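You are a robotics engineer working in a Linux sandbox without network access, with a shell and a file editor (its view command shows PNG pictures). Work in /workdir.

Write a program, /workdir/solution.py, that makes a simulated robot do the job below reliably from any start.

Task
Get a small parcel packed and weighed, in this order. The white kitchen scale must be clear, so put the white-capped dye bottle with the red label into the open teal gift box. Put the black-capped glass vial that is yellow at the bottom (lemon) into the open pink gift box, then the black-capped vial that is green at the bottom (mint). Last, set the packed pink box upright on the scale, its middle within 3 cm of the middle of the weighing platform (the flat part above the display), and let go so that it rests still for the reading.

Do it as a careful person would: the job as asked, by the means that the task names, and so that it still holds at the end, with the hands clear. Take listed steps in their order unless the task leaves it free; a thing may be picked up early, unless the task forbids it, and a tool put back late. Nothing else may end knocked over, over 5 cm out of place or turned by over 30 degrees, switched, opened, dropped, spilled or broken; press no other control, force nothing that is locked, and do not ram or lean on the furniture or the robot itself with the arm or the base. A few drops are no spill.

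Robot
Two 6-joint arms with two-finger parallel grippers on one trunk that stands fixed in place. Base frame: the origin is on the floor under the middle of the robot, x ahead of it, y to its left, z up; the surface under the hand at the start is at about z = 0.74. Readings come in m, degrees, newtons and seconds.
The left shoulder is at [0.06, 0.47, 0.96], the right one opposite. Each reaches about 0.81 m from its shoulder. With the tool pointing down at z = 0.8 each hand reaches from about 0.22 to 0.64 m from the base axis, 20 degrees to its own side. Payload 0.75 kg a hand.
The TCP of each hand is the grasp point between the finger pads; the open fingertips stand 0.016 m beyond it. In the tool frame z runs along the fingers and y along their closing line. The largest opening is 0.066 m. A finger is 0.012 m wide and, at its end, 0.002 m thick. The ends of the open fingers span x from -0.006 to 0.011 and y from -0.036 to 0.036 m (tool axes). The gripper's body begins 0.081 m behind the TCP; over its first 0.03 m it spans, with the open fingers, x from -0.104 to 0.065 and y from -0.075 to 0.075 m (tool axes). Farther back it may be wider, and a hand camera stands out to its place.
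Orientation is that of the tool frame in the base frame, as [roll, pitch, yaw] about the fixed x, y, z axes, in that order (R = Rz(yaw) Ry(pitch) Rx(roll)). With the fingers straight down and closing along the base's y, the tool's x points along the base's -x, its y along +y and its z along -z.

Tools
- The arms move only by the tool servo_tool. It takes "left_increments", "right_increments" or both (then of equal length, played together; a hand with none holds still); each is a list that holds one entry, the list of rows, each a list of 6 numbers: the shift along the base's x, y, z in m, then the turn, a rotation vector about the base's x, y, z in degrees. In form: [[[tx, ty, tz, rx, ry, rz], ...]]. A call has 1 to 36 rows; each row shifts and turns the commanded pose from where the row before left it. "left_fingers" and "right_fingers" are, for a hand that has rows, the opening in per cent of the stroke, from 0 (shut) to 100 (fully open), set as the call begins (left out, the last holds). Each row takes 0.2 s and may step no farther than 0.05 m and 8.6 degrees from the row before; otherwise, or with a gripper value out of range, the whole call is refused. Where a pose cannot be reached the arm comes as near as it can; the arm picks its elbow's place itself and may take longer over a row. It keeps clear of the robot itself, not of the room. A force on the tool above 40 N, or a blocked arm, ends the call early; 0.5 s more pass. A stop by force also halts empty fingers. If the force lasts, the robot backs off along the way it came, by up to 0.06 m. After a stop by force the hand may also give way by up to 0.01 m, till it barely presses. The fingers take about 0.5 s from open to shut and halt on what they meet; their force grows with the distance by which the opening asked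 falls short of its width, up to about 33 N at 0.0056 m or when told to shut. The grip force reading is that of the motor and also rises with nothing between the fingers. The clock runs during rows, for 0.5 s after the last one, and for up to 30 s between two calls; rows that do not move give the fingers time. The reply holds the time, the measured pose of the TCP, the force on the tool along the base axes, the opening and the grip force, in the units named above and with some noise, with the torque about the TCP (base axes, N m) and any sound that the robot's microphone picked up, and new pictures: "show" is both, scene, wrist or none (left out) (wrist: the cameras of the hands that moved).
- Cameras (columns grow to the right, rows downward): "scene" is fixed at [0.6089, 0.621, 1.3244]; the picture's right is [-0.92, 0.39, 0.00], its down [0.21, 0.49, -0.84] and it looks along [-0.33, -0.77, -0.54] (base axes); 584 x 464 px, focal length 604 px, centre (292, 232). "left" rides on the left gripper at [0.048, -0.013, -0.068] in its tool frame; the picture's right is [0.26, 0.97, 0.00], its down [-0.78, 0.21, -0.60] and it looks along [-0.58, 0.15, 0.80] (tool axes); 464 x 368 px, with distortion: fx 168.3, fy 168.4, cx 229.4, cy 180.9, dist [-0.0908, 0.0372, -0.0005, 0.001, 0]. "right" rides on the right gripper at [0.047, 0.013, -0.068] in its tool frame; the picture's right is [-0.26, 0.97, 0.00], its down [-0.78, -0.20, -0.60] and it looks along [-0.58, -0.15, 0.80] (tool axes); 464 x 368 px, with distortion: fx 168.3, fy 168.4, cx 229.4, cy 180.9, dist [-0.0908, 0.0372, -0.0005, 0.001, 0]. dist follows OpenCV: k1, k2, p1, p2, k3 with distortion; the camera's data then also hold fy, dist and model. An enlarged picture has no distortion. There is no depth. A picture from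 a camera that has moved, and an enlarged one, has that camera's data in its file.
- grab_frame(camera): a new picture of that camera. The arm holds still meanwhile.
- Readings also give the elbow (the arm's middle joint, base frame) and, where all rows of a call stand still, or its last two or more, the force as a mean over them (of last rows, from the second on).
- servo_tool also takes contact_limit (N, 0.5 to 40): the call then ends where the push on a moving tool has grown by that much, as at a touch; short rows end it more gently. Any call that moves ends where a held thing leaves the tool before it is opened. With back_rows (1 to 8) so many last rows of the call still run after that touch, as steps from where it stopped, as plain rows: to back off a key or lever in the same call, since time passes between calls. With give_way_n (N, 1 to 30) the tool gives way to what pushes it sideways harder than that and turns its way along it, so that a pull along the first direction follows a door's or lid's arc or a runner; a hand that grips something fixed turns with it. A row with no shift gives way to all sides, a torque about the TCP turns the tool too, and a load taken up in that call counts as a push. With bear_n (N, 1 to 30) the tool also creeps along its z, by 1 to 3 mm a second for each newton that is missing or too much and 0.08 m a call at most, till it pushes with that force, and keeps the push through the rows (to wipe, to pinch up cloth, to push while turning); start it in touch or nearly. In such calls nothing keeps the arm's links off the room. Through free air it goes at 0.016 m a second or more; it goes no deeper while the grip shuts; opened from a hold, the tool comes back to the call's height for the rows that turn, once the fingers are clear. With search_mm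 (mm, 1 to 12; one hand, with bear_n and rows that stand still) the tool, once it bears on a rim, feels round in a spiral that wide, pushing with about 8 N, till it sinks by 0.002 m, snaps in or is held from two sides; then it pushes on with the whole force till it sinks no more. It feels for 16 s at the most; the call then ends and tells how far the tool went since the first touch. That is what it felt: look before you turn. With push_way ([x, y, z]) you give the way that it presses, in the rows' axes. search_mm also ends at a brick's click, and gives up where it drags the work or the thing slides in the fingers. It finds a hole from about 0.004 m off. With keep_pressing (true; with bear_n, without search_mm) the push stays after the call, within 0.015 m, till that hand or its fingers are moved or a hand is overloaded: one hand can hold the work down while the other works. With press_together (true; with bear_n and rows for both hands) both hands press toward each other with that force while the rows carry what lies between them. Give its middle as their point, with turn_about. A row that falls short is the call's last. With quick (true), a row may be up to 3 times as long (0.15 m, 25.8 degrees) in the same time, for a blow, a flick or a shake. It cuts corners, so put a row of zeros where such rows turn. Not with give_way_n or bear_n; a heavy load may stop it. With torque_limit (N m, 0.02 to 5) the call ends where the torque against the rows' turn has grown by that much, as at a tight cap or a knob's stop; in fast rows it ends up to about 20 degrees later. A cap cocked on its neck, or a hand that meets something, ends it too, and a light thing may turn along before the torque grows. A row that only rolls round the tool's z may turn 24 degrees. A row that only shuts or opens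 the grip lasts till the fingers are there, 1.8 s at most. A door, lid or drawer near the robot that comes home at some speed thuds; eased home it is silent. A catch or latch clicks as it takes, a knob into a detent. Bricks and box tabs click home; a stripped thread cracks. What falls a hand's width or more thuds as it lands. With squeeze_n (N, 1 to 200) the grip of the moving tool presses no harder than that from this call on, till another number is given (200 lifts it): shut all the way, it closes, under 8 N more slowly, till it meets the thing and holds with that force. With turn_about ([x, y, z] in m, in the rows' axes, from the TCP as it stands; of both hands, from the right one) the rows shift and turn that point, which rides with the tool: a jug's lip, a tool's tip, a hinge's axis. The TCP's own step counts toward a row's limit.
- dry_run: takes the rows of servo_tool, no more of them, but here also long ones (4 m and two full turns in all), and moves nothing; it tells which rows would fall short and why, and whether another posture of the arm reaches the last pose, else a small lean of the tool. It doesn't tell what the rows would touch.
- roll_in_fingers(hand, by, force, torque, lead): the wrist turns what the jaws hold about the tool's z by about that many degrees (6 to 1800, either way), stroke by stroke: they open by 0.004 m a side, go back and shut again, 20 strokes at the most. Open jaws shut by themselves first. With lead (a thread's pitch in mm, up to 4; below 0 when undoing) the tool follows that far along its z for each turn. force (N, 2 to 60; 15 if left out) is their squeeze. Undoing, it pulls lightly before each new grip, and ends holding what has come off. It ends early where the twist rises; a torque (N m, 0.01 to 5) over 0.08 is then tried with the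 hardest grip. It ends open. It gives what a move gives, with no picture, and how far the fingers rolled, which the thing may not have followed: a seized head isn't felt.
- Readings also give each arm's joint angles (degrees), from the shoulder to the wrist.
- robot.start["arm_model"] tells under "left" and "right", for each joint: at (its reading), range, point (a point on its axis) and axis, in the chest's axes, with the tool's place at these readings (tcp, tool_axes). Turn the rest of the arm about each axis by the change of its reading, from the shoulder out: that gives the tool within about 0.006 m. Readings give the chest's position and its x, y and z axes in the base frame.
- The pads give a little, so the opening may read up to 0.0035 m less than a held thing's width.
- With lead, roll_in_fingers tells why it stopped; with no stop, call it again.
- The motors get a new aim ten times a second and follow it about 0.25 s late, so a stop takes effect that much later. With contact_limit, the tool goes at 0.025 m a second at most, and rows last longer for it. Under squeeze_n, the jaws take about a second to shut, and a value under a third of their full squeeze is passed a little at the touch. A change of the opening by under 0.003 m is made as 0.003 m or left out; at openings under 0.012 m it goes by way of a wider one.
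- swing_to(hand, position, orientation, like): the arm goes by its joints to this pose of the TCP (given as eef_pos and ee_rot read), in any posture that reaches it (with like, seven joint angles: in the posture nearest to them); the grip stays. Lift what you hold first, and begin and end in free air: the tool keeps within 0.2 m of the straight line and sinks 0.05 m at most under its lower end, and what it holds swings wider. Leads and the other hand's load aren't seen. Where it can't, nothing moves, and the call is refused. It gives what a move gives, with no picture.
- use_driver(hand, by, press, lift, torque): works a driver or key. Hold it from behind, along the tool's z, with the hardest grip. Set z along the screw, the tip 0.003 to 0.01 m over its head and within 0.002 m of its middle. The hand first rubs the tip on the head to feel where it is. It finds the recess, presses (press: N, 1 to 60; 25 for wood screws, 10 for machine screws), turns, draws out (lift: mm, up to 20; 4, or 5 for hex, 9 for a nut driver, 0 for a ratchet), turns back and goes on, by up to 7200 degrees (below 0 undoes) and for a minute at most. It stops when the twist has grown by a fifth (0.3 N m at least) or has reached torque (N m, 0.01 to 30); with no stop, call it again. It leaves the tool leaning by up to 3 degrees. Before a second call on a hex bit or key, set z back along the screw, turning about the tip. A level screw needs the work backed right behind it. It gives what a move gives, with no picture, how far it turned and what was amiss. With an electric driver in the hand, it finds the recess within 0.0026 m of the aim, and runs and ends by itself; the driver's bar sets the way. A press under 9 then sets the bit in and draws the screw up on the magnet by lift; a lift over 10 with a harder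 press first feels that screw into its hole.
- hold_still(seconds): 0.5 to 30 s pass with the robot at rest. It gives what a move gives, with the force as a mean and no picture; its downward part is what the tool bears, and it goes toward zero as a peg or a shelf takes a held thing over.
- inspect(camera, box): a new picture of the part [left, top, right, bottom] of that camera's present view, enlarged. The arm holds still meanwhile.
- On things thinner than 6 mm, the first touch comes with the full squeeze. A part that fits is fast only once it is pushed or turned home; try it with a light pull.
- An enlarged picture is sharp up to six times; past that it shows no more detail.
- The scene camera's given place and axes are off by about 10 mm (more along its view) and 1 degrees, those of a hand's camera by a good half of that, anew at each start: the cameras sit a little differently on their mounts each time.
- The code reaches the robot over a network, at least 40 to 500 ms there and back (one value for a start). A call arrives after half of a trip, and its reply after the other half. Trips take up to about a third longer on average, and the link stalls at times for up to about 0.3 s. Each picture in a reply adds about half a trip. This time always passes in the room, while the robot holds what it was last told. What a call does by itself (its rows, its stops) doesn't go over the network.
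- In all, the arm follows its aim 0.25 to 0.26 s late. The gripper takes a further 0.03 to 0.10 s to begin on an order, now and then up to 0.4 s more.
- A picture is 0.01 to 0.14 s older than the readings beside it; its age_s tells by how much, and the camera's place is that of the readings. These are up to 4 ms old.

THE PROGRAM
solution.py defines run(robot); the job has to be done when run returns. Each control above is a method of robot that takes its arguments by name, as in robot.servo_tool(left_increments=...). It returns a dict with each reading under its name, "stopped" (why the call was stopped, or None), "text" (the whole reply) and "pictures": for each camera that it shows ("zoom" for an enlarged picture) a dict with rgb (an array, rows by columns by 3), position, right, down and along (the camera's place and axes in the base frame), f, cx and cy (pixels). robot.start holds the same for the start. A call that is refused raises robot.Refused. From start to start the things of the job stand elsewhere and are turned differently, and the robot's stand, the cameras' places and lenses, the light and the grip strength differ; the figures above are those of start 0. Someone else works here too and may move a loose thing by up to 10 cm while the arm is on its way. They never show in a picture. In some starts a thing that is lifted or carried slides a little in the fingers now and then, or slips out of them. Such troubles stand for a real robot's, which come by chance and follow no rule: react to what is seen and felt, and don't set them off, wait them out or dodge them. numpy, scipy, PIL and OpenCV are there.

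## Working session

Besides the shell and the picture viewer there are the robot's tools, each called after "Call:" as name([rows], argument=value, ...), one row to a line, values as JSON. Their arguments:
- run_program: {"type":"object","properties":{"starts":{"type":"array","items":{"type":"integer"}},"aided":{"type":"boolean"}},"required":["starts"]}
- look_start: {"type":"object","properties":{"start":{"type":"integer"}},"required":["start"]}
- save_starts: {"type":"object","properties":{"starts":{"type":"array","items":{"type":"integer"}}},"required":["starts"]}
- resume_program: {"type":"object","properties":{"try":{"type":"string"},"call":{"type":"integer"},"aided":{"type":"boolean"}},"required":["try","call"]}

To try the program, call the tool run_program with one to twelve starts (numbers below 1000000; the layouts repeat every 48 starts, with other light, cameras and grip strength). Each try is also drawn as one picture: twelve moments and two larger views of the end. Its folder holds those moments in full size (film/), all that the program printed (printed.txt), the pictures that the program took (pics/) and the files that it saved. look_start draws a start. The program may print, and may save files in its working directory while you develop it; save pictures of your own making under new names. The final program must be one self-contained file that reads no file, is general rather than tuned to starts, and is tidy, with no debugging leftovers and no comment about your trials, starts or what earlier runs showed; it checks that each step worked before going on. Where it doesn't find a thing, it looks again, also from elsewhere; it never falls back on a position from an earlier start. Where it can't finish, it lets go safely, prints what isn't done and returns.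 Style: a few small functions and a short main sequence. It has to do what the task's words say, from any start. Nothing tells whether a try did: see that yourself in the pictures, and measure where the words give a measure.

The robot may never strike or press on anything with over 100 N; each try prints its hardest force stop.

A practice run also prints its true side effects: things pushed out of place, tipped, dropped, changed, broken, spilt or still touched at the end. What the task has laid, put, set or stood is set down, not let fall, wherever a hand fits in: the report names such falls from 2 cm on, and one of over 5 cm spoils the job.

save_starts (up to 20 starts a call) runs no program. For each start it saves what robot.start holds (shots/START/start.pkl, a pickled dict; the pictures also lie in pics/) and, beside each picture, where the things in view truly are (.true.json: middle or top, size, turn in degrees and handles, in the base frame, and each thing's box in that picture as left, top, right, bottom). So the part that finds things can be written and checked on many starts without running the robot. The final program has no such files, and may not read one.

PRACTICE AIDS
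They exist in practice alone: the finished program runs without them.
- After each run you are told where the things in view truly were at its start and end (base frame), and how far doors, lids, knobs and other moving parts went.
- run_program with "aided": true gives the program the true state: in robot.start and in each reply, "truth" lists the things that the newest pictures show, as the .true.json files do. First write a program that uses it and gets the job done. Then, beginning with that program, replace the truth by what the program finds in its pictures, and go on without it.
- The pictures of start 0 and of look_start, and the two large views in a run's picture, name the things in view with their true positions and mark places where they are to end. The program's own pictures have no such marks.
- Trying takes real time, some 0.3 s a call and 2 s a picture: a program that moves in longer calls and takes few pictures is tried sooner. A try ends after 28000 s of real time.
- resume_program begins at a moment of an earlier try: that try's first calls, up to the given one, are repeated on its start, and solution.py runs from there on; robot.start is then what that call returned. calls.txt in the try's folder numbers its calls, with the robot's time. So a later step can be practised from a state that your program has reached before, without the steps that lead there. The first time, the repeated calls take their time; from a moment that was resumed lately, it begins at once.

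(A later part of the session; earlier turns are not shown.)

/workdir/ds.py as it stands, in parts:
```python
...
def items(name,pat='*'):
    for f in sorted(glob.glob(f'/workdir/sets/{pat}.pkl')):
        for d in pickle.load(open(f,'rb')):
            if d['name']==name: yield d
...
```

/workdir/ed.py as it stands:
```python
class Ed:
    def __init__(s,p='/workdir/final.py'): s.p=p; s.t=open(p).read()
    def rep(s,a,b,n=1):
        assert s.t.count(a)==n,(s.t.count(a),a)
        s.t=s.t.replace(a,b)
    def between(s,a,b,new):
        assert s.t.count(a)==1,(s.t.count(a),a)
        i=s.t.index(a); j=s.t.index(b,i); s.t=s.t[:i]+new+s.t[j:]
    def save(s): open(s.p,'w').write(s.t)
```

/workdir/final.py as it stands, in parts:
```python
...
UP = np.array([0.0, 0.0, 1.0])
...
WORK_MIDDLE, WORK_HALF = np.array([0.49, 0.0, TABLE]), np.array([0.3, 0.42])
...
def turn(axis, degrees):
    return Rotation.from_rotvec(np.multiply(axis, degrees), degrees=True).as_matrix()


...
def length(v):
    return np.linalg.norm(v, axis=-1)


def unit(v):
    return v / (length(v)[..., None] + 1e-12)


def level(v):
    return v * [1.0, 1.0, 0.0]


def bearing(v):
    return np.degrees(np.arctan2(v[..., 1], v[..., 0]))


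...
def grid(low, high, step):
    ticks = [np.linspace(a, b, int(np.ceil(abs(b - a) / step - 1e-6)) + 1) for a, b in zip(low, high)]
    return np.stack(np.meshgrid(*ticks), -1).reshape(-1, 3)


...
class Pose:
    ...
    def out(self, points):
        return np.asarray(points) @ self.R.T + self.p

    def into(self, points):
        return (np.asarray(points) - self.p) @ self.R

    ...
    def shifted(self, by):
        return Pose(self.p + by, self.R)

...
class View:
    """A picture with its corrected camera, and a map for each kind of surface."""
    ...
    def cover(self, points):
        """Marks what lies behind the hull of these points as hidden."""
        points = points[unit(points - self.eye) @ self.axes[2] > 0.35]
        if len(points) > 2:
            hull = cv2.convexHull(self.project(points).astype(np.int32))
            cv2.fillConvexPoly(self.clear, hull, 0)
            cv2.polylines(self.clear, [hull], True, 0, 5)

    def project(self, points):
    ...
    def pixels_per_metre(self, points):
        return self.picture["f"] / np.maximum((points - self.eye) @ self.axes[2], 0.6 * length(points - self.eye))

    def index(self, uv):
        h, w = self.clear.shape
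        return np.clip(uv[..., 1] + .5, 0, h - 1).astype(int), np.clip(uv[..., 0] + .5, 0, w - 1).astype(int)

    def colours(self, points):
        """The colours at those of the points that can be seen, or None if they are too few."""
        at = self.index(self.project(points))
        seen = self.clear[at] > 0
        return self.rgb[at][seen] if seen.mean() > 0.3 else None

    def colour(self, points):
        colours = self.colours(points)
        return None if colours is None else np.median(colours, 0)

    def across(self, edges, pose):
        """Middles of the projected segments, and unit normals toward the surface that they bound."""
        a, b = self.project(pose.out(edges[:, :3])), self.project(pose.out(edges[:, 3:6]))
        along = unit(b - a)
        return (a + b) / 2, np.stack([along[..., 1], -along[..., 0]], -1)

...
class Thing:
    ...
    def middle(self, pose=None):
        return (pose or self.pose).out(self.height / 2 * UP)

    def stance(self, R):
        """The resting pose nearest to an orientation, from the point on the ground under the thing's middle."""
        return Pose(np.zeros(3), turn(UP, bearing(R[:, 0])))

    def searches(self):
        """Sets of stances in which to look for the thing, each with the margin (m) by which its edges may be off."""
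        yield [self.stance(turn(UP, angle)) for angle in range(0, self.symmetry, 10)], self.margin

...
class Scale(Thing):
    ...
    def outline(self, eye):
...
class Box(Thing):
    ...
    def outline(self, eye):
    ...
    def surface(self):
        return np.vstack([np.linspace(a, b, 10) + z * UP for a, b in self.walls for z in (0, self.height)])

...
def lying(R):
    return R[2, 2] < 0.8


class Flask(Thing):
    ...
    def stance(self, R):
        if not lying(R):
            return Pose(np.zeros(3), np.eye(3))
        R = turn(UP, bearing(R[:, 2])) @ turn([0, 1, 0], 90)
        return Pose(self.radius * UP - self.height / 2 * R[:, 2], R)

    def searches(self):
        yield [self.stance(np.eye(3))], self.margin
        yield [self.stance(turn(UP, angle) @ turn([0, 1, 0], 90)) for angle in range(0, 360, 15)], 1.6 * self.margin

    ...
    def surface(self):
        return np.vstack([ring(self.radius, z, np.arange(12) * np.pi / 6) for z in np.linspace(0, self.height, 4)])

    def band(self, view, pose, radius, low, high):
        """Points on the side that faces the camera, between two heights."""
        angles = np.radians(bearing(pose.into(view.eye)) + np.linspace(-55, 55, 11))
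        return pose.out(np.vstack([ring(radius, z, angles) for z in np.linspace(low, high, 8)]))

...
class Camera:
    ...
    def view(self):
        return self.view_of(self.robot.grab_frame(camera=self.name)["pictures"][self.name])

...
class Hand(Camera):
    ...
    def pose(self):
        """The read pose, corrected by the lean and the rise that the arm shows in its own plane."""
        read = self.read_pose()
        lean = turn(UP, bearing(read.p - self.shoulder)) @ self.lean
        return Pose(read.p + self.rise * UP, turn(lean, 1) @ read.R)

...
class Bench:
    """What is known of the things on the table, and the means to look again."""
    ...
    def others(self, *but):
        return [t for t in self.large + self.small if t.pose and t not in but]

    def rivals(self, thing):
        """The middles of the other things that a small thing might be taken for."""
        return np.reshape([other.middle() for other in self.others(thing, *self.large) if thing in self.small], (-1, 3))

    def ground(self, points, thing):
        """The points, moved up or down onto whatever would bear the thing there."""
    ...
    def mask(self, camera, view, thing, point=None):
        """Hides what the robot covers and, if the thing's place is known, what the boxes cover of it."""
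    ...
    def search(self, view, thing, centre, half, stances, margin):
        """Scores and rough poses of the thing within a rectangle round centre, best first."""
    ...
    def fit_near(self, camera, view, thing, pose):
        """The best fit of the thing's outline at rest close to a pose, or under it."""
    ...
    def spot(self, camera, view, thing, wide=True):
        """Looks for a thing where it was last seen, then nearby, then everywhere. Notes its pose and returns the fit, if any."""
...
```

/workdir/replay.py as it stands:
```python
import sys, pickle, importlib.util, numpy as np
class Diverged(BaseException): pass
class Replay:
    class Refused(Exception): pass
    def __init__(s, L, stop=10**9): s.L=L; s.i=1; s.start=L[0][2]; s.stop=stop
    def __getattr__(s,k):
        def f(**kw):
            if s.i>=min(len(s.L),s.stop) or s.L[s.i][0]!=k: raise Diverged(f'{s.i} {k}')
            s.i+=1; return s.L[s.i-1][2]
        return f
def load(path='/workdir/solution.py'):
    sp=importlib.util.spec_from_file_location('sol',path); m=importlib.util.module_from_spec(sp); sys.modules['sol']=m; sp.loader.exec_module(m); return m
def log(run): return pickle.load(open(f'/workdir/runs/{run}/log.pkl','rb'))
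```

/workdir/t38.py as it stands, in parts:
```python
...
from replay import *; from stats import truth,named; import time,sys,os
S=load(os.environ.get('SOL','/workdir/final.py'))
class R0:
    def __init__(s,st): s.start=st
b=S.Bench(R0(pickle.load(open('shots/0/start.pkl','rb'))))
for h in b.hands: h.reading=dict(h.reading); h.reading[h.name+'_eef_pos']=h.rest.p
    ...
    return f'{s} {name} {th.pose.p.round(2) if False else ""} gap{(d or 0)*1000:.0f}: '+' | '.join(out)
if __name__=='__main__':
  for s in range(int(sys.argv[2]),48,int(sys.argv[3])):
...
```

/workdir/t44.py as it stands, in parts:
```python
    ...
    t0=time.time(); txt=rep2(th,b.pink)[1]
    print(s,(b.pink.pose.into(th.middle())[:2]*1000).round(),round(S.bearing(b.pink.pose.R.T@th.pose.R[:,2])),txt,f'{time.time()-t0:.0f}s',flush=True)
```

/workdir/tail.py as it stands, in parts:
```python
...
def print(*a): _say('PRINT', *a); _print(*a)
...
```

```bash
cd /workdir && cat > t45.py <<'E'
import glob,os,sys,time,cv2
from replay import *
S=load(os.environ.get('SOL','/workdir/final.py'))
class R0:
    def __init__(s,st): s.start=st
b=S.Bench(R0(pickle.load(open('shots/0/start.pkl','rb'))))
D=[d for f in sorted(glob.glob('sets/ly_*.pk')) for d in pickle.load(open(f,'rb'))]
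class Cam:
    doubt=1; name='hand'
    def __init__(s,d): s.d=d
    def screens(s): return list(s.d['screens'])
    def view_of(s,p): return S.View(p,S.Pose(*s.d['corr']),s.d['cast'])
    def close_up(s,view,point):
        # a real zoom if one shows the place, else an undistorted enlargement
        for z in s.d['zooms']:
            v=s.view_of(z); u=v.project(point)/np.array(v.clear.shape[::-1])
            if (abs(u-.5)<.22).all() and (point-v.eye)@v.axes[2]>0: return v
        p=view.picture; c=view.project(point); k=.5 if .14*view.pixels_per_metre(point)/368>.5 else max(.17,.14*view.pixels_per_metre(point)/368)
        corner=np.clip(c-np.array([464,368])*k/2,0,np.array([464,368])*(1-k))
        rgb=cv2.warpAffine(p['rgb'],np.array([[1/k,0,-corner[0]/k+.5/k-.5],[0,1/k,-corner[1]/k+.5/k-.5]]),(464,368),flags=cv2.INTER_CUBIC)
        return s.view_of(dict(p,rgb=rgb,f=p['f']/k,fy=p['fy']/k,cx=(p['cx']-corner[0])/k,cy=(p['cy']-corner[1])/k))
def prep(d):
    T={t.name:t for t in b.large+b.small}
    for n,t in T.items(): t.pose=S.Pose(*d['poses'][n]) if n in d['poses'] else None; t.contents=[]
    th=T[d['name']]; c=np.array(d['truth']['centre']); ax=np.array(d['cap'])-c
    box=[n for n,t in d['boxes'].items() if np.linalg.norm((np.array(t['centre'])-c)[:2])<.07]
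    off=(T[box[0]].pose.p-d['boxes'][box[0]]['centre'])*[1,1,0] if box else 0
    st=th.stance(S.turn(S.UP,S.bearing(ax))@S.turn([0,1,0],90)); true=st.shifted(b.ground((c+off)[None],th)[0])
    cam=Cam(d); return cam,cam.view_of(d['pic']),th,true,bool(box)
if __name__=='__main__':
  ims=[]
  for i,d in enumerate(D):
    cam,v,th,true,box=prep(d)
    if not box: continue
    b.mask(cam,v,th,th.middle(true)); uv,_=v.across(th.outline(true.into(v.eye)),true); vis=v.clear[v.index(uv)].mean()
    if vis<.5: continue
    f=b.fit_near(cam,v,th,true); err=S.length(S.level(th.middle(f.pose)-th.middle(true)))
    fe=d['found'] and S.length(S.level(th.middle(S.Pose(*d['found'][:2]))-th.middle(true)))
    known=S.length(S.level(th.middle()-th.middle(true)))<.015 and S.lying(th.pose.R)
    b.mask(cam,v,th); sc=b.search(v,th,th.middle(true),np.full(2,.012),[th.stance(S.turn(S.UP,a)@true.R) for a in(-7,0,7)],1.6*th.margin)[0][0]
    print(i,d['run'][:3],d['run'][-2:],d['call'],'K' if known else '-',f'vis{vis:.2f} coarse{sc:.2f} m{f.match:.2f} s{f.seen:.2f}',f.marks,f'e{err*1000:.0f}','FOUND '+(f'{fe*1000:.0f}' if fe else 'no'),f'{v.pixels_per_metre(true.p):.0f}px')
E
python t45.py
```

```text
4 013 32 86 K vis1.00 coarse0.43 m0.60 s1.00 True e2 FOUND 2 667px
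5 013 32 109 K vis1.00 coarse0.40 m0.61 s1.00 True e1 FOUND 1 778px
6 013 32 118 K vis0.74 coarse0.43 m0.82 s0.72 True e2 FOUND 2 846px
11 017 77 94 K vis0.77 coarse0.54 m0.86 s0.77 True e2 FOUND 2 655px
12 017 77 110 K vis1.00 coarse0.59 m0.85 s1.00 True e1 FOUND 1 867px
13 017 77 113 K vis1.00 coarse0.56 m0.74 s1.00 True e2 FOUND 1 944px
15 017 80 86 - vis0.60 coarse0.47 m0.90 s0.58 True e5 FOUND no 834px
16 017 80 101 - vis0.74 coarse0.51 m0.77 s0.76 True e2 FOUND 3 816px
17 017 80 122 K vis0.87 coarse0.46 m0.57 s0.88 True e4 FOUND 4 640px
18 018 83 65 - vis1.00 coarse0.45 m0.70 s1.00 True e1 FOUND 2 836px
19 018 83 76 K vis1.00 coarse0.50 m0.76 s1.00 True e3 FOUND 9 707px
20 018 83 81 K vis1.00 coarse0.57 m0.79 s0.88 True e3 FOUND 3 1023px
21 018 83 84 K vis1.00 coarse0.76 m0.66 s1.00 True e3 FOUND 3 1294px
22 018 83 87 K vis1.00 coarse0.54 m0.67 s1.00 True e4 FOUND 4 651px
23 018 83 97 K vis1.00 coarse0.53 m0.75 s1.00 True e3 FOUND 3 659px
24 018 83 102 K vis1.00 coarse0.56 m0.70 s1.00 True e3 FOUND 9 1018px
25 018 83 105 K vis1.00 coarse0.56 m0.67 s1.00 True e3 FOUND 3 1264px
26 018 83 109 K vis1.00 coarse0.54 m0.73 s1.00 True e4 FOUND 10 670px
27 018 83 119 K vis1.00 coarse0.55 m0.83 s1.00 True e3 FOUND 6 690px
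28 018 83 124 K vis0.90 coarse0.54 m0.79 s0.90 True e4 FOUND 4 1063px
29 018 83 127 K vis0.92 coarse0.59 m0.93 s0.96 True e4 FOUND 4 1351px
30 018 83 130 K vis1.00 coarse0.49 m0.84 s1.00 True e2 FOUND 2 659px
31 018 83 147 K vis0.60 coarse0.48 m0.87 s0.54 None e1 FOUND 1 641px
32 018 83 152 - vis1.00 coarse0.63 m0.89 s1.00 True e1 FOUND 2 706px
33 018 83 162 K vis1.00 coarse0.58 m0.87 s1.00 True e2 FOUND 1 792px
34 018 83 168 K vis1.00 coarse0.65 m0.94 s0.92 True e3 FOUND 3 1185px
35 018 83 170 K vis1.00 coarse0.24 m0.57 s0.62 True e27 FOUND 38 1461px
37 018 83 182 - vis1.00 coarse0.56 m0.73 s1.00 True e1 FOUND 1 766px
38 018 83 191 K vis1.00 coarse0.50 m0.76 s1.00 True e1 FOUND 0 1079px
39 018 83 194 - vis0.69 coarse0.49 m0.75 s0.98 True e0 FOUND 0 677px
40 018 83 202 K vis1.00 coarse0.58 m0.68 s1.00 True e1 FOUND 2 777px
41 018 83 214 K vis1.00 coarse0.50 m0.80 s1.00 True e0 FOUND 4 1121px
42 018 83 218 K vis1.00 coarse0.48 m0.72 s1.00 True e1 FOUND 6 694px
43 018 84 131 - vis1.00 coarse0.50 m0.83 s1.00 True e1 FOUND 10 724px
44 018 84 139 K vis1.00 coarse0.47 m0.87 s1.00 True e3 FOUND 11 825px
45 018 84 152 K vis0.62 coarse0.51 m0.94 s0.65 True e3 FOUND 4 1152px
46 018 84 156 K vis1.00 coarse0.50 m0.88 s1.00 True e2 FOUND 2 802px
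47 018 84 166 K vis1.00 coarse0.52 m0.89 s1.00 True e8 FOUND 4 1499px
48 018 84 169 K vis1.00 coarse0.33 m0.74 s0.96 True e34 FOUND 18 1940px
49 018 84 171 - vis1.00 coarse0.52 m0.91 s1.00 True e3 FOUND 10 880px
50 018 84 179 K vis1.00 coarse0.45 m0.87 s1.00 True e3 FOUND 10 815px
51 018 84 192 K vis0.58 coarse0.53 m0.95 s0.58 None e3 FOUND 5 1164px
52 018 85 40 - vis1.00 coarse0.55 m0.70 s1.00 True e7 FOUND 7 804px
53 018 85 121 - vis1.00 coarse0.60 m0.90 s1.00 True e2 FOUND 19 792px
54 018 85 131 - vis1.00 coarse0.56 m0.96 s1.00 True e4 FOUND 10 782px
55 018 85 143 K vis1.00 coarse0.68 m0.75 s1.00 True e5 FOUND 39 1104px
56 018 85 145 - vis1.00 coarse0.68 m0.74 s1.00 True e4 FOUND 6 638px
57 018 85 155 K vis1.00 coarse0.63 m0.79 s1.00 True e2 FOUND 5 711px
58 018 85 161 K vis1.00 coarse0.79 m0.77 s1.00 True e4 FOUND 4 1186px
59 018 85 164 K vis1.00 coarse0.80 m0.80 s1.00 True e3 FOUND 4 1566px
60 018 85 169 K vis1.00 coarse0.62 m0.69 s1.00 True e8 FOUND 7 643px
61 018 85 195 K vis1.00 coarse0.65 m0.79 s1.00 True e3 FOUND 7 725px
62 018 86 72 - vis1.00 coarse0.53 m0.93 s1.00 True e3 FOUND 3 931px
63 018 86 79 K vis1.00 coarse0.60 m0.84 s1.00 True e1 FOUND 1 683px
64 018 86 84 K vis1.00 coarse0.70 m0.99 s1.00 True e4 FOUND 4 1190px
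65 018 86 87 K vis1.00 coarse0.64 m0.97 s1.00 True e2 FOUND 2 1555px
66 018 86 91 K vis1.00 coarse0.59 m0.85 s1.00 True e3 FOUND 3 688px
67 018 86 95 K vis1.00 coarse0.61 m0.91 s1.00 True e3 FOUND 3 707px
68 018 86 100 K vis1.00 coarse0.61 m0.95 s1.00 True e6 FOUND 6 1280px
69 018 86 103 K vis1.00 coarse0.55 m0.90 s1.00 True e7 FOUND 7 1528px
70 018 86 106 K vis1.00 coarse0.60 m0.88 s1.00 True e4 FOUND 2 775px
71 018 86 110 K vis1.00 coarse0.54 m0.98 s1.00 True e3 FOUND 3 724px
72 018 86 114 K vis1.00 coarse0.61 m0.92 s1.00 True e5 FOUND 5 1163px
73 018 86 116 K vis1.00 coarse0.57 m0.90 s1.00 True e7 FOUND 5 1529px
74 018 86 119 K vis1.00 coarse0.62 m0.89 s1.00 True e4 FOUND 3 722px
75 018 86 137 K vis0.60 coarse0.52 m0.93 s0.58 True e2 FOUND 3 622px
76 018 86 156 K vis0.52 coarse0.52 m0.96 s0.52 None e1 FOUND 2 635px
77 021 83 64 - vis1.00 coarse0.48 m0.67 s1.00 True e2 FOUND no 878px
78 021 83 92 - vis1.00 coarse0.47 m0.67 s1.00 True e3 FOUND 3 669px
79 021 83 106 K vis1.00 coarse0.47 m0.68 s1.00 True e3 FOUND 3 668px
80 021 83 114 K vis1.00 coarse0.45 m0.63 s1.00 True e2 FOUND 3 668px
81 021 83 122 K vis1.00 coarse0.47 m0.65 s1.00 True e3 FOUND 3 669px
82 021 83 146 K vis1.00 coarse0.50 m0.69 s1.00 True e2 FOUND 2 793px
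83 021 83 155 K vis1.00 coarse0.42 m0.71 s1.00 True e1 FOUND 1 927px
84 021 83 182 K vis1.00 coarse0.48 m0.73 s1.00 True e2 FOUND 0 846px
85 021 83 185 K vis0.65 coarse0.44 m0.78 s0.69 True e1 FOUND 1 1030px
86 021 85 62 - vis1.00 coarse0.41 m0.59 s1.00 True e1 FOUND no 893px
87 021 85 91 - vis1.00 coarse0.37 m0.57 s1.00 True e2 FOUND no 739px
88 021 85 105 - vis1.00 coarse0.47 m0.62 s1.00 True e2 FOUND no 733px
89 021 85 120 - vis0.77 coarse0.34 m0.56 s0.77 True e3 FOUND no 717px
91 021 85 147 - vis0.94 coarse0.39 m0.66 s1.00 True e3 FOUND no 549px
93 021 85 192 - vis0.60 coarse0.48 m0.63 s0.70 True e1 FOUND no 791px
94 021 85 208 - vis1.00 coarse0.51 m0.66 s1.00 True e2 FOUND no 815px
99 021 87 61 - vis1.00 coarse0.41 m0.57 s1.00 True e3 FOUND no 878px
100 021 87 87 - vis1.00 coarse0.41 m0.53 s1.00 True e2 FOUND 3 728px
101 021 87 104 K vis1.00 coarse0.47 m0.59 s1.00 True e3 FOUND 7 745px
102 021 87 116 K vis1.00 coarse0.60 m0.51 s1.00 True e10 FOUND 8 1128px
103 021 87 119 K vis1.00 coarse0.49 m0.52 s1.00 True e4 FOUND 10 1398px
104 021 87 142 K vis1.00 coarse0.59 m0.63 s1.00 True e2 FOUND 2 700px
105 021 87 163 - vis0.92 coarse0.50 m0.71 s1.00 True e1 FOUND no 767px
106 021 87 185 - vis0.58 coarse0.69 m0.88 s0.67 True e4 FOUND 35 864px
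107 021 87 195 - vis1.00 coarse0.46 m0.78 s1.00 True e1 FOUND 34 791px
108 021 87 207 - vis0.73 coarse0.52 m0.84 s0.73 True e2 FOUND 32 1344px
109 021 87 210 - vis0.63 coarse0.45 m0.81 s0.63 True e2 FOUND 3 1830px
110 021 87 212 K vis1.00 coarse0.50 m0.74 s1.00 True e1 FOUND 1 727px
111 021 87 214 K vis1.00 coarse0.48 m0.75 s1.00 True e1 FOUND 1 723px
112 021 87 216 K vis1.00 coarse0.48 m0.77 s1.00 True e1 FOUND 1 722px
113 021 90 117 - vis1.00 coarse0.59 m0.79 s1.00 True e3 FOUND 9 746px
114 021 90 126 K vis1.00 coarse0.57 m0.94 s1.00 True e3 FOUND 11 809px
115 021 90 133 K vis1.00 coarse0.56 m0.97 s1.00 True e3 FOUND 11 808px
116 021 90 141 K vis1.00 coarse0.61 m0.96 s1.00 True e3 FOUND 11 808px
117 021 90 149 K vis1.00 coarse0.59 m0.95 s1.00 True e3 FOUND 11 808px
```

```bash
cd /workdir && cat > t46.py <<'E'
from t45 import *
ims=[]
for i in map(int,sys.argv[1:]):
    d=D[i]; cam,v,th,true,box=prep(d); z=cam.close_up(v,th.middle(true)) if v.pixels_per_metre(true.p)<1000 else v
    im=z.picture['rgb'].copy()
    for pose,col in((true,(0,255,0)),(d['found'] and S.Pose(*d['found'][:2]),(255,0,0))):
        if pose:
            for u in z.across(th.outline(pose.into(z.eye)),pose)[0]: cv2.circle(im,tuple(np.round(u).astype(int)),1,col,-1)
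    c=z.project(th.middle(true)); k=z.pixels_per_metre(true.p)*.065
    im=cv2.warpAffine(im,np.array([[150/k,0,150-c[0]*150/k],[0,150/k,150-c[1]*150/k]]),(300,300),flags=cv2.INTER_CUBIC)
    cv2.putText(im,f"{i} {d['name'][:4]} {d['found'][2] if d['found'] else 0:.2f}",(4,16),0,.55,(0,255,255),2); ims.append(im[...,::-1])
while len(ims)%4: ims.append(ims[0]*0)
cv2.imwrite('v/w.png',np.vstack([np.hstack(ims[i:i+4]) for i in range(0,len(ims),4)]))
E
python t46.py 43 53 55 106 107 108 113 19 86 94 100 102
```

```text
(no output)
```

View /workdir/v/w.png

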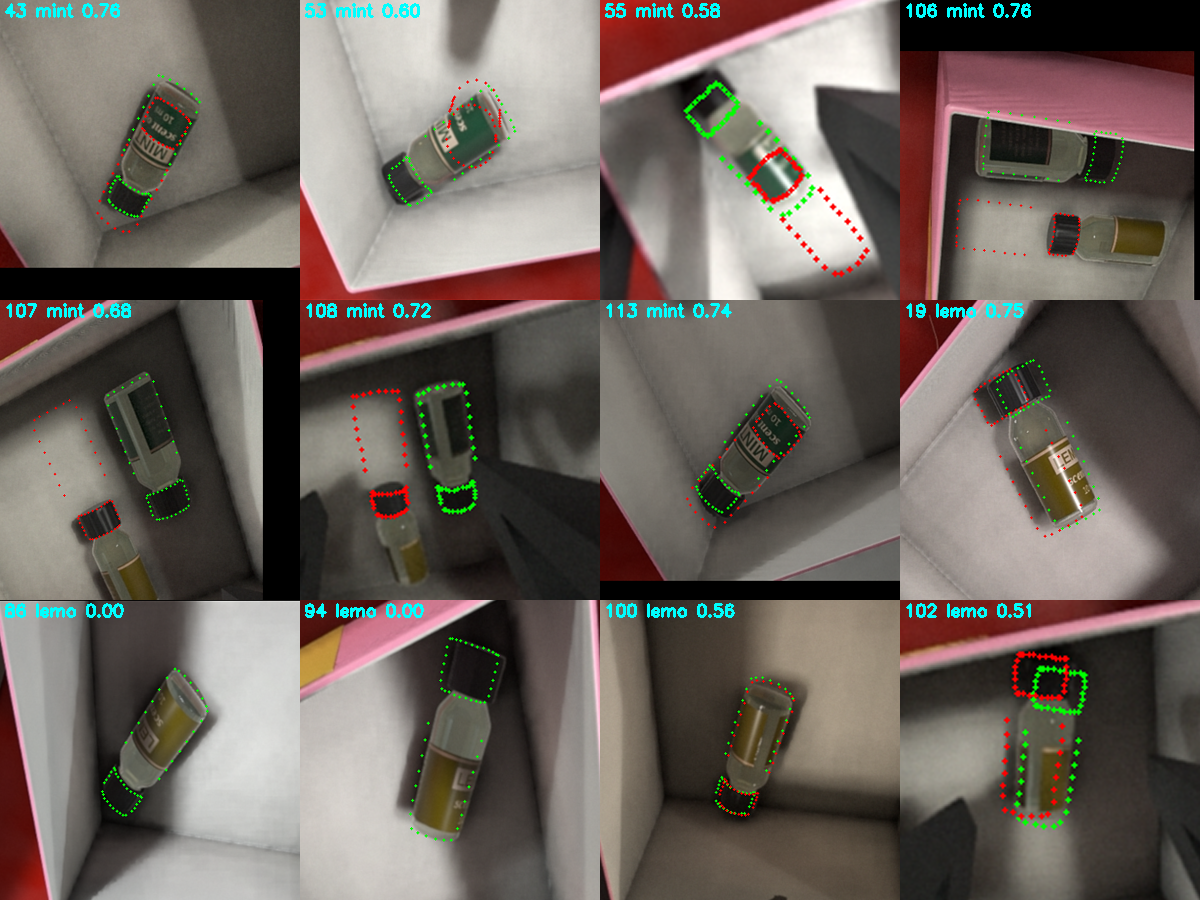

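```bash
cd /workdir && cp final.py final_v5b.py && python - <<'E'
from ed import Ed
e=Ed()
e.rep("NEARBY = np.array([0.12, 0.12])","NEARBY, BOX_FLOOR = np.array([0.12, 0.12]), np.array([0.05, 0.05])")
e.rep('''    def stance(self, R):
        """The resting pose nearest''','''    def core(self, pose=None):
        """The middle, and a point near the top."""
        return (pose or self.pose).out(np.outer([0.5, 0.88], self.height * UP))

    def stance(self, R):
        """The resting pose nearest''')
e.rep('''        """The middles of the other things that a small thing might be taken for."""
        return np.reshape([other.middle() for''','''        """Points in the other things that a small thing might be taken for."""
        return np.reshape([other.core() for''')
e.rep('''        tile = np.r_[np.minimum(half, 0.06), 0]
''','''        tile = np.r_[np.clip(half / 2, 0.025, 0.06), 0]
''')
e.rep("for middle in centre + grid(-spread, spread, 0.12):","for middle in centre + grid(-spread, spread, 2 * tile[0]):")
e.rep('''            return (length(np.cross(unit(thing.middle(pose) - view.eye), self.rivals(thing) - view.eye)) > 0.016).all()
''','''            return (length(np.cross(unit(thing.core(pose) - view.eye)[:, None], self.rivals(thing) - view.eye)) > 0.014).all()
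''')
e.rep('''                self.mask(camera, view, thing)
                roughs''','''                self.mask(camera, view, thing, centre if half is BOX_FLOOR else None)
                roughs''')
e.rep('''        if wide and not best:
            areas.append((WORK_MIDDLE, WORK_HALF))
''','''        if wide and not best:
            areas += [(box.pose.p, BOX_FLOOR) for box in self.others(self.scale, *self.small) if thing.pose and thing in self.small]
            areas.append((WORK_MIDDLE, WORK_HALF))
''')
e.save()
E
cat > t47.py <<'E'
from t45 import *
n=0
for i,d in enumerate(D):
    if i%2!=int(sys.argv[1]): continue
    cam,v,th,true,box=prep(d)
    b.mask(cam,v,th,th.middle(true)); uv,_=v.across(th.outline(true.into(v.eye)),true); vis=v.clear[v.index(uv)].mean()
    known=S.length(S.level(th.middle()-th.middle(true)))<.015 and S.lying(th.pose.R)
    if known: continue
    fe=d['found'] and S.length(S.level(th.middle(S.Pose(*d['found'][:2]))-th.middle(true)))
    t0=time.time(); f=b.spot(cam,v,th)
    print(i,d['run'][:3],d['run'][-2:],d['call'],d['name'][:4],'box' if box else 'tab',f'vis{vis:.2f}','was '+(f'{fe*1000:.0f}' if fe else 'no'),'now',f and f'{S.length(S.level(th.middle(f.pose)-th.middle(true)))*1000:.0f} m{f.match:.2f} dir{f.pose.R[:,2]@true.R[:,2]:.1f}',f'{time.time()-t0:.0f}s',flush=True)
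E
(python t47.py 0 > a.txt 2>&1 & python t47.py 1 > b.txt 2>&1; wait); sort -n a.txt b.txt
```

```text
0 013 32 56 lemo tab vis0.31 was 8 now 8 m0.51 dir-0.0 1s
1 013 32 62 lemo tab vis1.00 was 2 now 2 m0.99 dir1.0 1s
7 017 77 57 lemo tab vis0.21 was no now None 6s
8 017 77 75 lemo tab vis1.00 was 14 now 14 m0.97 dir1.0 0s
14 017 80 57 lemo box vis0.04 was no now None 6s
15 017 80 86 lemo box vis0.60 was no now 5 m0.88 dir1.0 2s
16 017 80 101 lemo box vis0.74 was 3 now 3 m0.78 dir1.0 1s
18 018 83 65 lemo box vis1.00 was 2 now 1 m0.71 dir1.0 1s
32 018 83 152 mint box vis1.00 was 2 now 1 m0.90 dir1.0 1s
36 018 83 172 mint box vis0.08 was 38 now 38 m0.61 dir0.3 1s
37 018 83 182 mint box vis1.00 was 1 now 1 m0.73 dir1.0 1s
39 018 83 194 mint box vis0.69 was 0 now 0 m0.75 dir1.0 1s
43 018 84 131 mint box vis1.00 was 10 now 10 m0.74 dir-1.0 1s
49 018 84 171 mint box vis1.00 was 10 now 10 m0.71 dir-1.0 1s
52 018 85 40 dye  box vis1.00 was 7 now 7 m0.72 dir1.0 1s
53 018 85 121 mint box vis1.00 was 19 now 19 m0.60 dir-0.0 1s
54 018 85 131 mint box vis1.00 was 10 now 10 m0.70 dir-1.0 8s
56 018 85 145 mint box vis1.00 was 6 now 6 m0.66 dir1.0 1s
62 018 86 72 lemo box vis1.00 was 3 now 3 m0.92 dir1.0 1s
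77 021 83 64 lemo box vis1.00 was no now 2 m0.67 dir1.0 7s
78 021 83 92 lemo box vis1.00 was 3 now 3 m0.67 dir1.0 6s
86 021 85 62 lemo box vis1.00 was no now 1 m0.56 dir1.0 6s
87 021 85 91 lemo box vis1.00 was no now None 6s
88 021 85 105 lemo box vis1.00 was no now None 7s
89 021 85 120 lemo box vis0.77 was no now 3 m0.57 dir1.0 8s
90 021 85 132 lemo box vis0.29 was no now 15 m0.62 dir0.0 2s
91 021 85 147 lemo box vis0.94 was no now 4 m0.67 dir1.0 6s
92 021 85 162 lemo box vis0.00 was no now None 7s
93 021 85 192 lemo box vis0.60 was no now None 9s
94 021 85 208 lemo box vis1.00 was no now None 7s
95 021 85 221 lemo box vis0.00 was no now None 8s
96 021 85 235 lemo box vis0.29 was no now 94 m0.67 dir-0.8 8s
97 021 85 250 lemo box vis0.22 was no now None 9s
98 021 85 265 lemo box vis0.00 was no now None 8s
99 021 87 61 lemo box vis1.00 was no now None 7s
100 021 87 87 lemo box vis1.00 was 3 now None 7s
105 021 87 163 mint box vis0.92 was no now None 6s
106 021 87 185 mint box vis0.58 was 35 now None 8s
107 021 87 195 mint box vis1.00 was 34 now 34 m0.68 dir1.0 2s
108 021 87 207 mint box vis0.73 was 32 now 32 m0.72 dir1.0 0s
109 021 87 210 mint box vis0.63 was 3 now 3 m0.82 dir1.0 1s
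113 021 90 117 mint box vis1.00 was 9 now 9 m0.73 dir-1.0 1s
```

```bash
cd /workdir && cat > t48.py <<'E'
from t45 import *
ims=[]
for i in map(int,sys.argv[1:]):
    d=D[i]; cam,v,th,true,box=prep(d)
    b.mask(cam,v,th,b.pink.pose.p); st,mg=list(th.searches())[1]
    R=b.search(v,th,b.pink.pose.p,S.BOX_FLOOR,st,mg); im=v.picture['rgb'].copy(); im[v.clear==0]//=2
    c=v.project(b.pink.pose.p); k=v.pixels_per_metre(true.p)*.11; A=np.array([[200/k,0,200-c[0]*200/k],[0,200/k,200-c[1]*200/k]])
    im=cv2.warpAffine(im,A,(400,400),flags=cv2.INTER_CUBIC); out=[]
    for (sc,pose),col in zip(R,((255,0,0),(255,255,0),(0,255,255),(255,0,255))):
        for u in v.across(th.outline(pose.into(v.eye)),pose)[0]: cv2.circle(im,tuple(np.round(A@[*u,1]).astype(int)),1,col,-1)
    for sc,pose in R:
        f=b.fit_near(cam,v,th,pose); out.append(f'{sc:.2f} e{S.length(th.middle(pose)-th.middle(true))*1000:.0f} -> m{f.match:.2f} s{f.seen:.2f} {f.marks} e{S.length(th.middle(f.pose)-th.middle(true))*1000:.0f}')
    print(i,' | '.join(out)); ims.append(im[...,::-1])
while len(ims)%3: ims.append(ims[0]*0)
cv2.imwrite('v/w.png',np.vstack([np.hstack(ims[i:i+3]) for i in range(0,len(ims),3)]))
E
python t48.py 87 88 94 99 100 105
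```

```text
87 0.40 e12 -> m0.35 s1.00 True e10 | 0.37 e79 -> m0.37 s1.00 False e80 | 0.31 e37 -> m0.29 s1.00 True e9 | 0.31 e78 -> m0.34 s1.00 True e62
88 0.52 e5 -> m0.50 s1.00 True e3 | 0.28 e59 -> m0.29 s1.00 False e59 | 0.24 e22 -> m0.23 s1.00 False e22 | 0.15 e97 -> m0.23 s1.00 True e100
94 0.47 e5 -> m0.47 s1.00 True e5 | 0.32 e84 -> m0.27 s1.00 True e86 | 0.30 e34 -> m0.25 s0.94 True e36 | 0.28 e38 -> m0.32 s1.00 True e33
99 0.42 e12 -> m0.43 s1.00 True e13 | 0.30 e25 -> m0.54 s1.00 True e6 | 0.30 e24 -> m0.39 s1.00 False e22 | 0.28 e94 -> m0.26 s0.68 True e92
100 0.40 e4 -> m0.48 s1.00 True e6 | 0.30 e35 -> m0.38 s1.00 True e35 | 0.27 e53 -> m0.45 s1.00 False e54 | 0.19 e53 -> m0.14 s0.87 True e47
105 0.57 e33 -> m0.62 s0.85 True e33 | 0.52 e42 -> m0.35 s1.00 True e43 | 0.50 e61 -> m0.42 s0.90 True e61 | 0.48 e41 -> m0.57 s0.88 True e38
```

View /workdir/v/w.png

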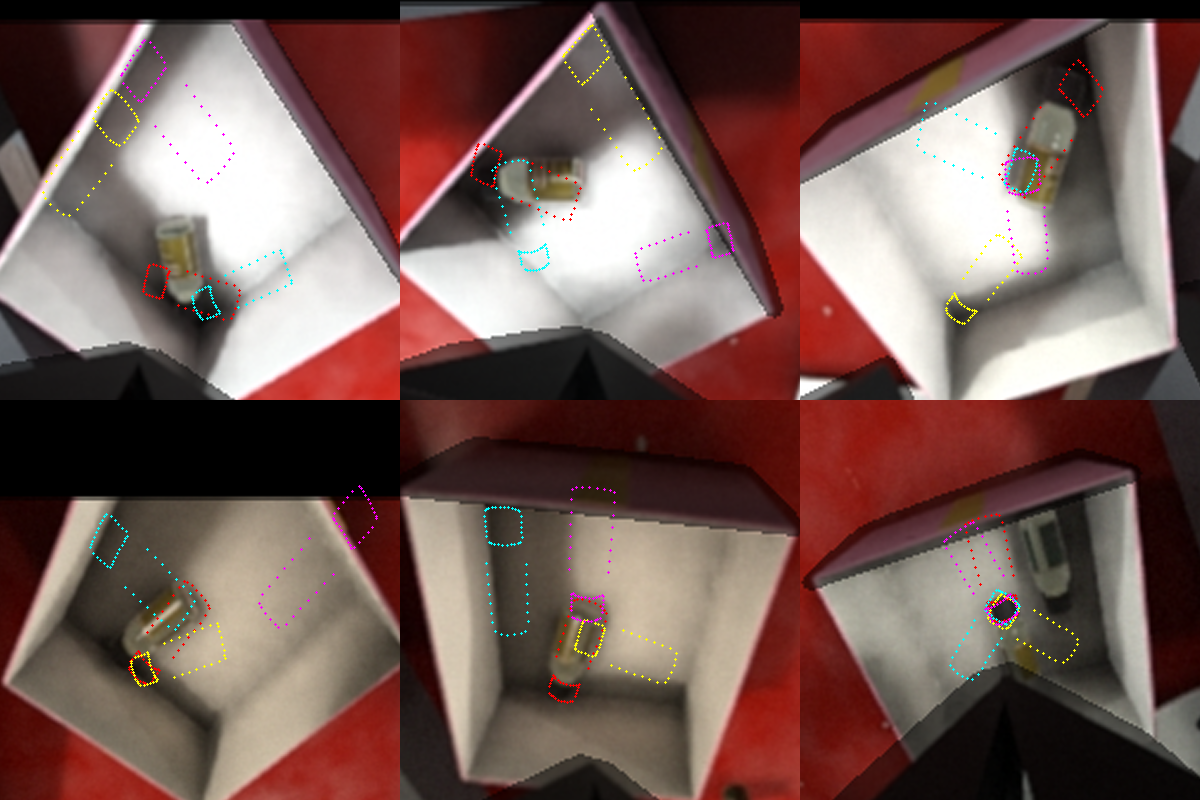

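```bash
cd /workdir && python - <<'E'
from ed import Ed
e=Ed()
e.rep('''        stances = [thing.stance(turn(UP, angle) @ pose.R) for angle in (0, -6, 6)]
''','''        angles = range(-24, 25, 6) if lying(pose.R) else (0, -6, 6)
        stances = [thing.stance(turn(UP, angle) @ pose.R) for angle in angles]
''')
e.rep('''    def core(self, pose=None):
        """The middle, and a point near the top."""
        return (pose or self.pose).out(np.outer([0.5, 0.88], self.height * UP))

''','''    def core(self, pose=None):
        """The middle, and a point near the top."""
        return (pose or self.pose).out(np.outer([0.5, 0.88], self.height * UP))

''')
e.rep('''                self.mask(camera, view, thing, centre if half is BOX_FLOOR else None)
''','''                self.mask(camera, view, thing, centre if half is BOX_FLOOR else None)
                for other in self.others(thing, *self.large) if half is BOX_FLOOR else ():
                    view.cover(other.pose.out(other.surface()))
''')
e.save()
E
(python t47.py 0 > a.txt 2>&1 & python t47.py 1 > b.txt 2>&1; wait); sort -n a.txt b.txt | awk '{e=$10; if (e=="None" || e>6 || $1>84) print}'
```

```text
0 013 32 56 lemo tab vis0.31 was 8 now 8 m0.51 dir-0.0 2s
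1 013 32 62 lemo tab vis1.00 was 2 now 2 m0.99 dir1.0 1s
7 017 77 57 lemo tab vis0.21 was no now None 7s
8 017 77 75 lemo tab vis1.00 was 14 now 14 m0.97 dir1.0 0s
14 017 80 57 lemo box vis0.04 was no now None 7s
15 017 80 86 lemo box vis0.60 was no now 5 m0.88 dir1.0 2s
16 017 80 101 lemo box vis0.74 was 3 now 2 m0.77 dir1.0 1s
18 018 83 65 lemo box vis1.00 was 2 now 1 m0.71 dir1.0 1s
32 018 83 152 mint box vis1.00 was 2 now 1 m0.89 dir1.0 1s
36 018 83 172 mint box vis0.08 was 38 now 36 m0.75 dir-0.0 0s
37 018 83 182 mint box vis1.00 was 1 now 1 m0.73 dir1.0 1s
39 018 83 194 mint box vis0.69 was 0 now 1 m0.74 dir1.0 0s
43 018 84 131 mint box vis1.00 was 10 now 10 m0.74 dir-1.0 1s
49 018 84 171 mint box vis1.00 was 10 now 10 m0.71 dir-1.0 1s
52 018 85 40 dye  box vis1.00 was 7 now 7 m0.70 dir1.0 7s
53 018 85 121 mint box vis1.00 was 19 now 19 m0.60 dir-0.0 2s
54 018 85 131 mint box vis1.00 was 10 now 10 m0.70 dir-1.0 9s
56 018 85 145 mint box vis1.00 was 6 now 6 m0.66 dir1.0 2s
62 018 86 72 lemo box vis1.00 was 3 now 3 m0.92 dir1.0 1s
77 021 83 64 lemo box vis1.00 was no now 2 m0.66 dir1.0 7s
78 021 83 92 lemo box vis1.00 was 3 now 3 m0.67 dir1.0 6s
86 021 85 62 lemo box vis1.00 was no now 1 m0.56 dir1.0 6s
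87 021 85 91 lemo box vis1.00 was no now None 6s
88 021 85 105 lemo box vis1.00 was no now None 7s
89 021 85 120 lemo box vis0.77 was no now 3 m0.57 dir1.0 7s
90 021 85 132 lemo box vis0.29 was no now 15 m0.62 dir0.0 2s
91 021 85 147 lemo box vis0.94 was no now 4 m0.67 dir1.0 6s
92 021 85 162 lemo box vis0.00 was no now 406 m0.63 dir0.9 7s
93 021 85 192 lemo box vis0.60 was no now None 9s
94 021 85 208 lemo box vis1.00 was no now 14 m0.67 dir1.0 7s
95 021 85 221 lemo box vis0.00 was no now None 8s
96 021 85 235 lemo box vis0.29 was no now 94 m0.67 dir-0.8 8s
97 021 85 250 lemo box vis0.22 was no now None 9s
98 021 85 265 lemo box vis0.00 was no now None 9s
99 021 87 61 lemo box vis1.00 was no now 6 m0.57 dir1.0 7s
100 021 87 87 lemo box vis1.00 was 3 now None 6s
105 021 87 163 mint box vis0.92 was no now 1 m0.74 dir1.0 2s
106 021 87 185 mint box vis0.58 was 35 now 5 m0.92 dir1.0 2s
107 021 87 195 mint box vis1.00 was 34 now 34 m0.68 dir1.0 2s
108 021 87 207 mint box vis0.73 was 32 now 32 m0.72 dir1.0 0s
109 021 87 210 mint box vis0.63 was 3 now 3 m0.82 dir1.0 2s
113 021 90 117 mint box vis1.00 was 9 now 9 m0.73 dir-1.0 1s
```

```bash
cd /workdir && cat > t49.py <<'E'
from t45 import *
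ims=[]
for i in map(int,sys.argv[1:]):
    d=D[i]; cam,v,th,true,box=prep(d); f=b.spot(cam,v,th)
    if not f: continue
    z=cam.close_up(v,th.middle()) if v.pixels_per_metre(th.pose.p)<1000 else v
    b.mask(cam,z,th,th.middle()); im=z.picture['rgb'].copy(); im[z.clear==0]//=2
    for u in z.across(th.outline(f.pose.into(z.eye)),f.pose)[0]: cv2.circle(im,tuple(np.round(u).astype(int)),1,(255,0,0),-1)
    print(i,f.pose.p.round(3),f.match,f.seen,f.marks); ims.append(im[...,::-1])
while len(ims)%3: ims.append(ims[0]*0)
cv2.imwrite('v/w.png',np.vstack([np.hstack(ims[i:i+3]) for i in range(0,len(ims),3)]))
E
python t49.py 92 96 90 53 107 36
```

```text
92 [0.538 0.222 0.756] 0.6332578871383364 0.7115384615384616 True
96 [ 0.316 -0.064  0.756] 0.666662467085325 0.6153846153846154 True
53 [ 0.3   -0.083  0.745] 0.5994548874412942 1.0 None
107 [ 0.275 -0.115  0.758] 0.6752486093978305 1.0 True
36 [ 0.289 -0.111  0.759] 0.7452174491897546 0.6153846153846154 NoneTraceback (most recent call last):
  File "/workdir/t49.py", line 11, in <module>
    cv2.imwrite('v/w.png',np.vstack([np.hstack(ims[i:i+3]) for i in range(0,len(ims),3)]))
                                     ~~~~~~~~~^^^^^^^^^^^^
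    return _nx.concatenate(arrs, 1, dtype=dtype, casting=casting)
           ~~~~~~~~~~~~~~~^^^^^^^^^^^^^^^^^^^^^^^^^^^^^^^^^^^^^^^
ValueError: all the input array dimensions except for the concatenation axis must match exactly, but along dimension 0, the array at index 0 has size 368 and the array at index 1 has size 374
```

View /workdir/v/w.png

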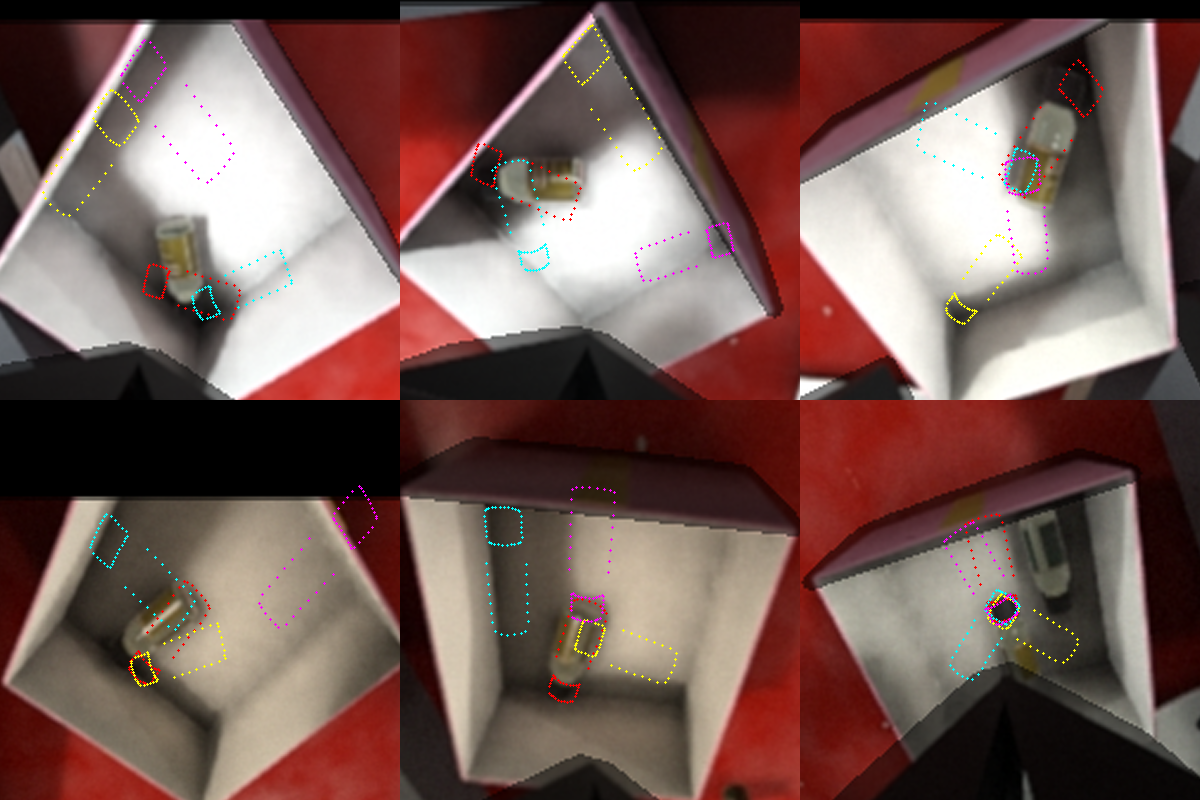

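```bash
cd /workdir && sed -i 's/ims.append(im\[...,::-1\])/ims.append(cv2.resize(im,(400,317))[...,::-1])/' t49.py && python t49.py 92 96 53 107 36 108
```

```text
92 [0.538 0.222 0.756] 0.6332578871383364 0.7115384615384616 True
96 [ 0.316 -0.064  0.756] 0.666662467085325 0.6153846153846154 True
53 [ 0.3   -0.083  0.745] 0.5994548874412942 1.0 None
107 [ 0.275 -0.115  0.758] 0.6752486093978305 1.0 True
36 [ 0.289 -0.111  0.759] 0.7452174491897546 0.6153846153846154 None
108 [ 0.27  -0.114  0.756] 0.7157482064950913 1.0 True
```

View /workdir/v/w.png

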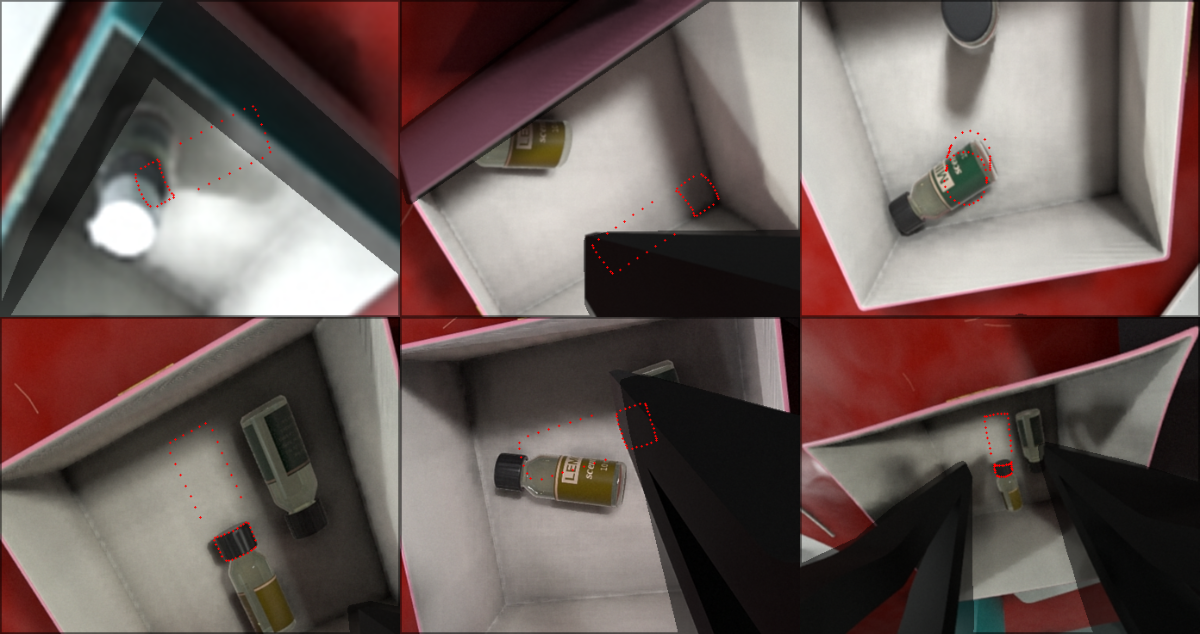

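```bash
cd /workdir && cat > t50.py <<'E'
from t45 import *
def ratio(cam,v,th,pose):
    z=cam.close_up(v,th.middle(pose)) if v.pixels_per_metre(pose.p)<1000 else v
    b.mask(cam,z,th,th.middle(pose))
    lab=z.colours(th.band(z,pose,.0105,.003,.022)); sh=z.colour(th.band(z,pose,.0105,.027,.034)); sh2=z.colour(th.band(z,pose,.009,.034,.040)); cap=z.colour(th.band(z,pose,.009,.049,.056))
    if lab is None or sh is None: return None
    return np.round([np.percentile(lab[:,2],15)/sh[2],np.percentile(lab[:,2],15)/sh2[2] if sh2 is not None else 0, np.percentile(lab[:,2]/lab[:,1],10), cap[1]/sh[1] if cap is not None else 0],2)
R=[]
for i,d in enumerate(D):
    cam,v,th,true,box=prep(d)
    if th is b.bottle: continue
    f=b.fit_near(cam,v,th,true)
    if f.seen>.5 and S.length(S.level(th.middle(f.pose)-th.middle(true)))<(.008 if box else .02):
        r=ratio(cam,v,th,f.pose)
        if r is not None: R.append((i,d['name'][:4],box,*r))
    if d['found'] and S.lying(d['found'][1]) and (S.length(S.level(th.middle(S.Pose(*d['found'][:2]))-th.middle(true)))>.02 or d['found'][1][:,2]@true.R[:,2]<0): print('ghost',i,ratio(cam,v,th,S.Pose(*d['found'][:2])))
for n in('lemo','mint'):
  for bx in(True,False):
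    A=np.array([r[3:] for r in R if r[1]==n and r[2]==bx])
    if len(A): print(n,bx,len(A),np.percentile(A,[0,50,90,100],axis=0).T.round(2).tolist())
print([r[0] for r in R if r[3]>.8])
E
python t50.py
```

```text
ghost 35 [1.07 0.44 0.4  0.5 ]
ghost 36 [0.9  0.47 0.3  0.  ]
ghost 43 [0.41 0.46 0.9  0.67]
ghost 44 [0.43 0.48 0.91 0.64]
ghost 45 [0.46 0.   0.87 0.  ]
ghost 48 None
ghost 49 [0.43 0.48 0.91 0.67]
ghost 50 [0.42 0.45 0.9  0.65]
ghost 51 [0.44 0.   0.87 0.  ]
ghost 54 [0.44 0.48 0.93 0.69]
ghost 55 [0.8  0.83 0.95 0.41]
ghost 106 [0.69 0.72 0.96 0.24]
ghost 107 [0.63 0.65 0.95 0.25]
ghost 108 [0.67 0.75 0.95 0.26]
ghost 113 [0.4  0.45 0.93 0.6 ]
ghost 114 [0.3  0.37 0.93 0.56]
ghost 115 [0.33 0.39 0.93 0.55]
ghost 116 [0.33 0.43 0.94 0.55]
ghost 117 [0.33 0.42 0.93 0.56]
lemo True 56 [[0.16, 0.34, 0.45, 0.58], [0.15, 0.31, 0.41, 0.5], [0.23, 0.34, 0.44, 0.62], [0.21, 0.43, 0.47, 0.49]]
lemo False 6 [[0.22, 0.33, 0.39, 0.41], [0.21, 0.31, 0.36, 0.38], [0.17, 0.32, 0.38, 0.4], [0.4, 0.43, 0.46, 0.46]]
mint True 36 [[0.33, 0.48, 0.63, 0.65], [0.28, 0.44, 0.57, 0.6], [0.73, 0.78, 0.87, 0.88], [0.23, 0.35, 0.49, 0.54]]
[]
```

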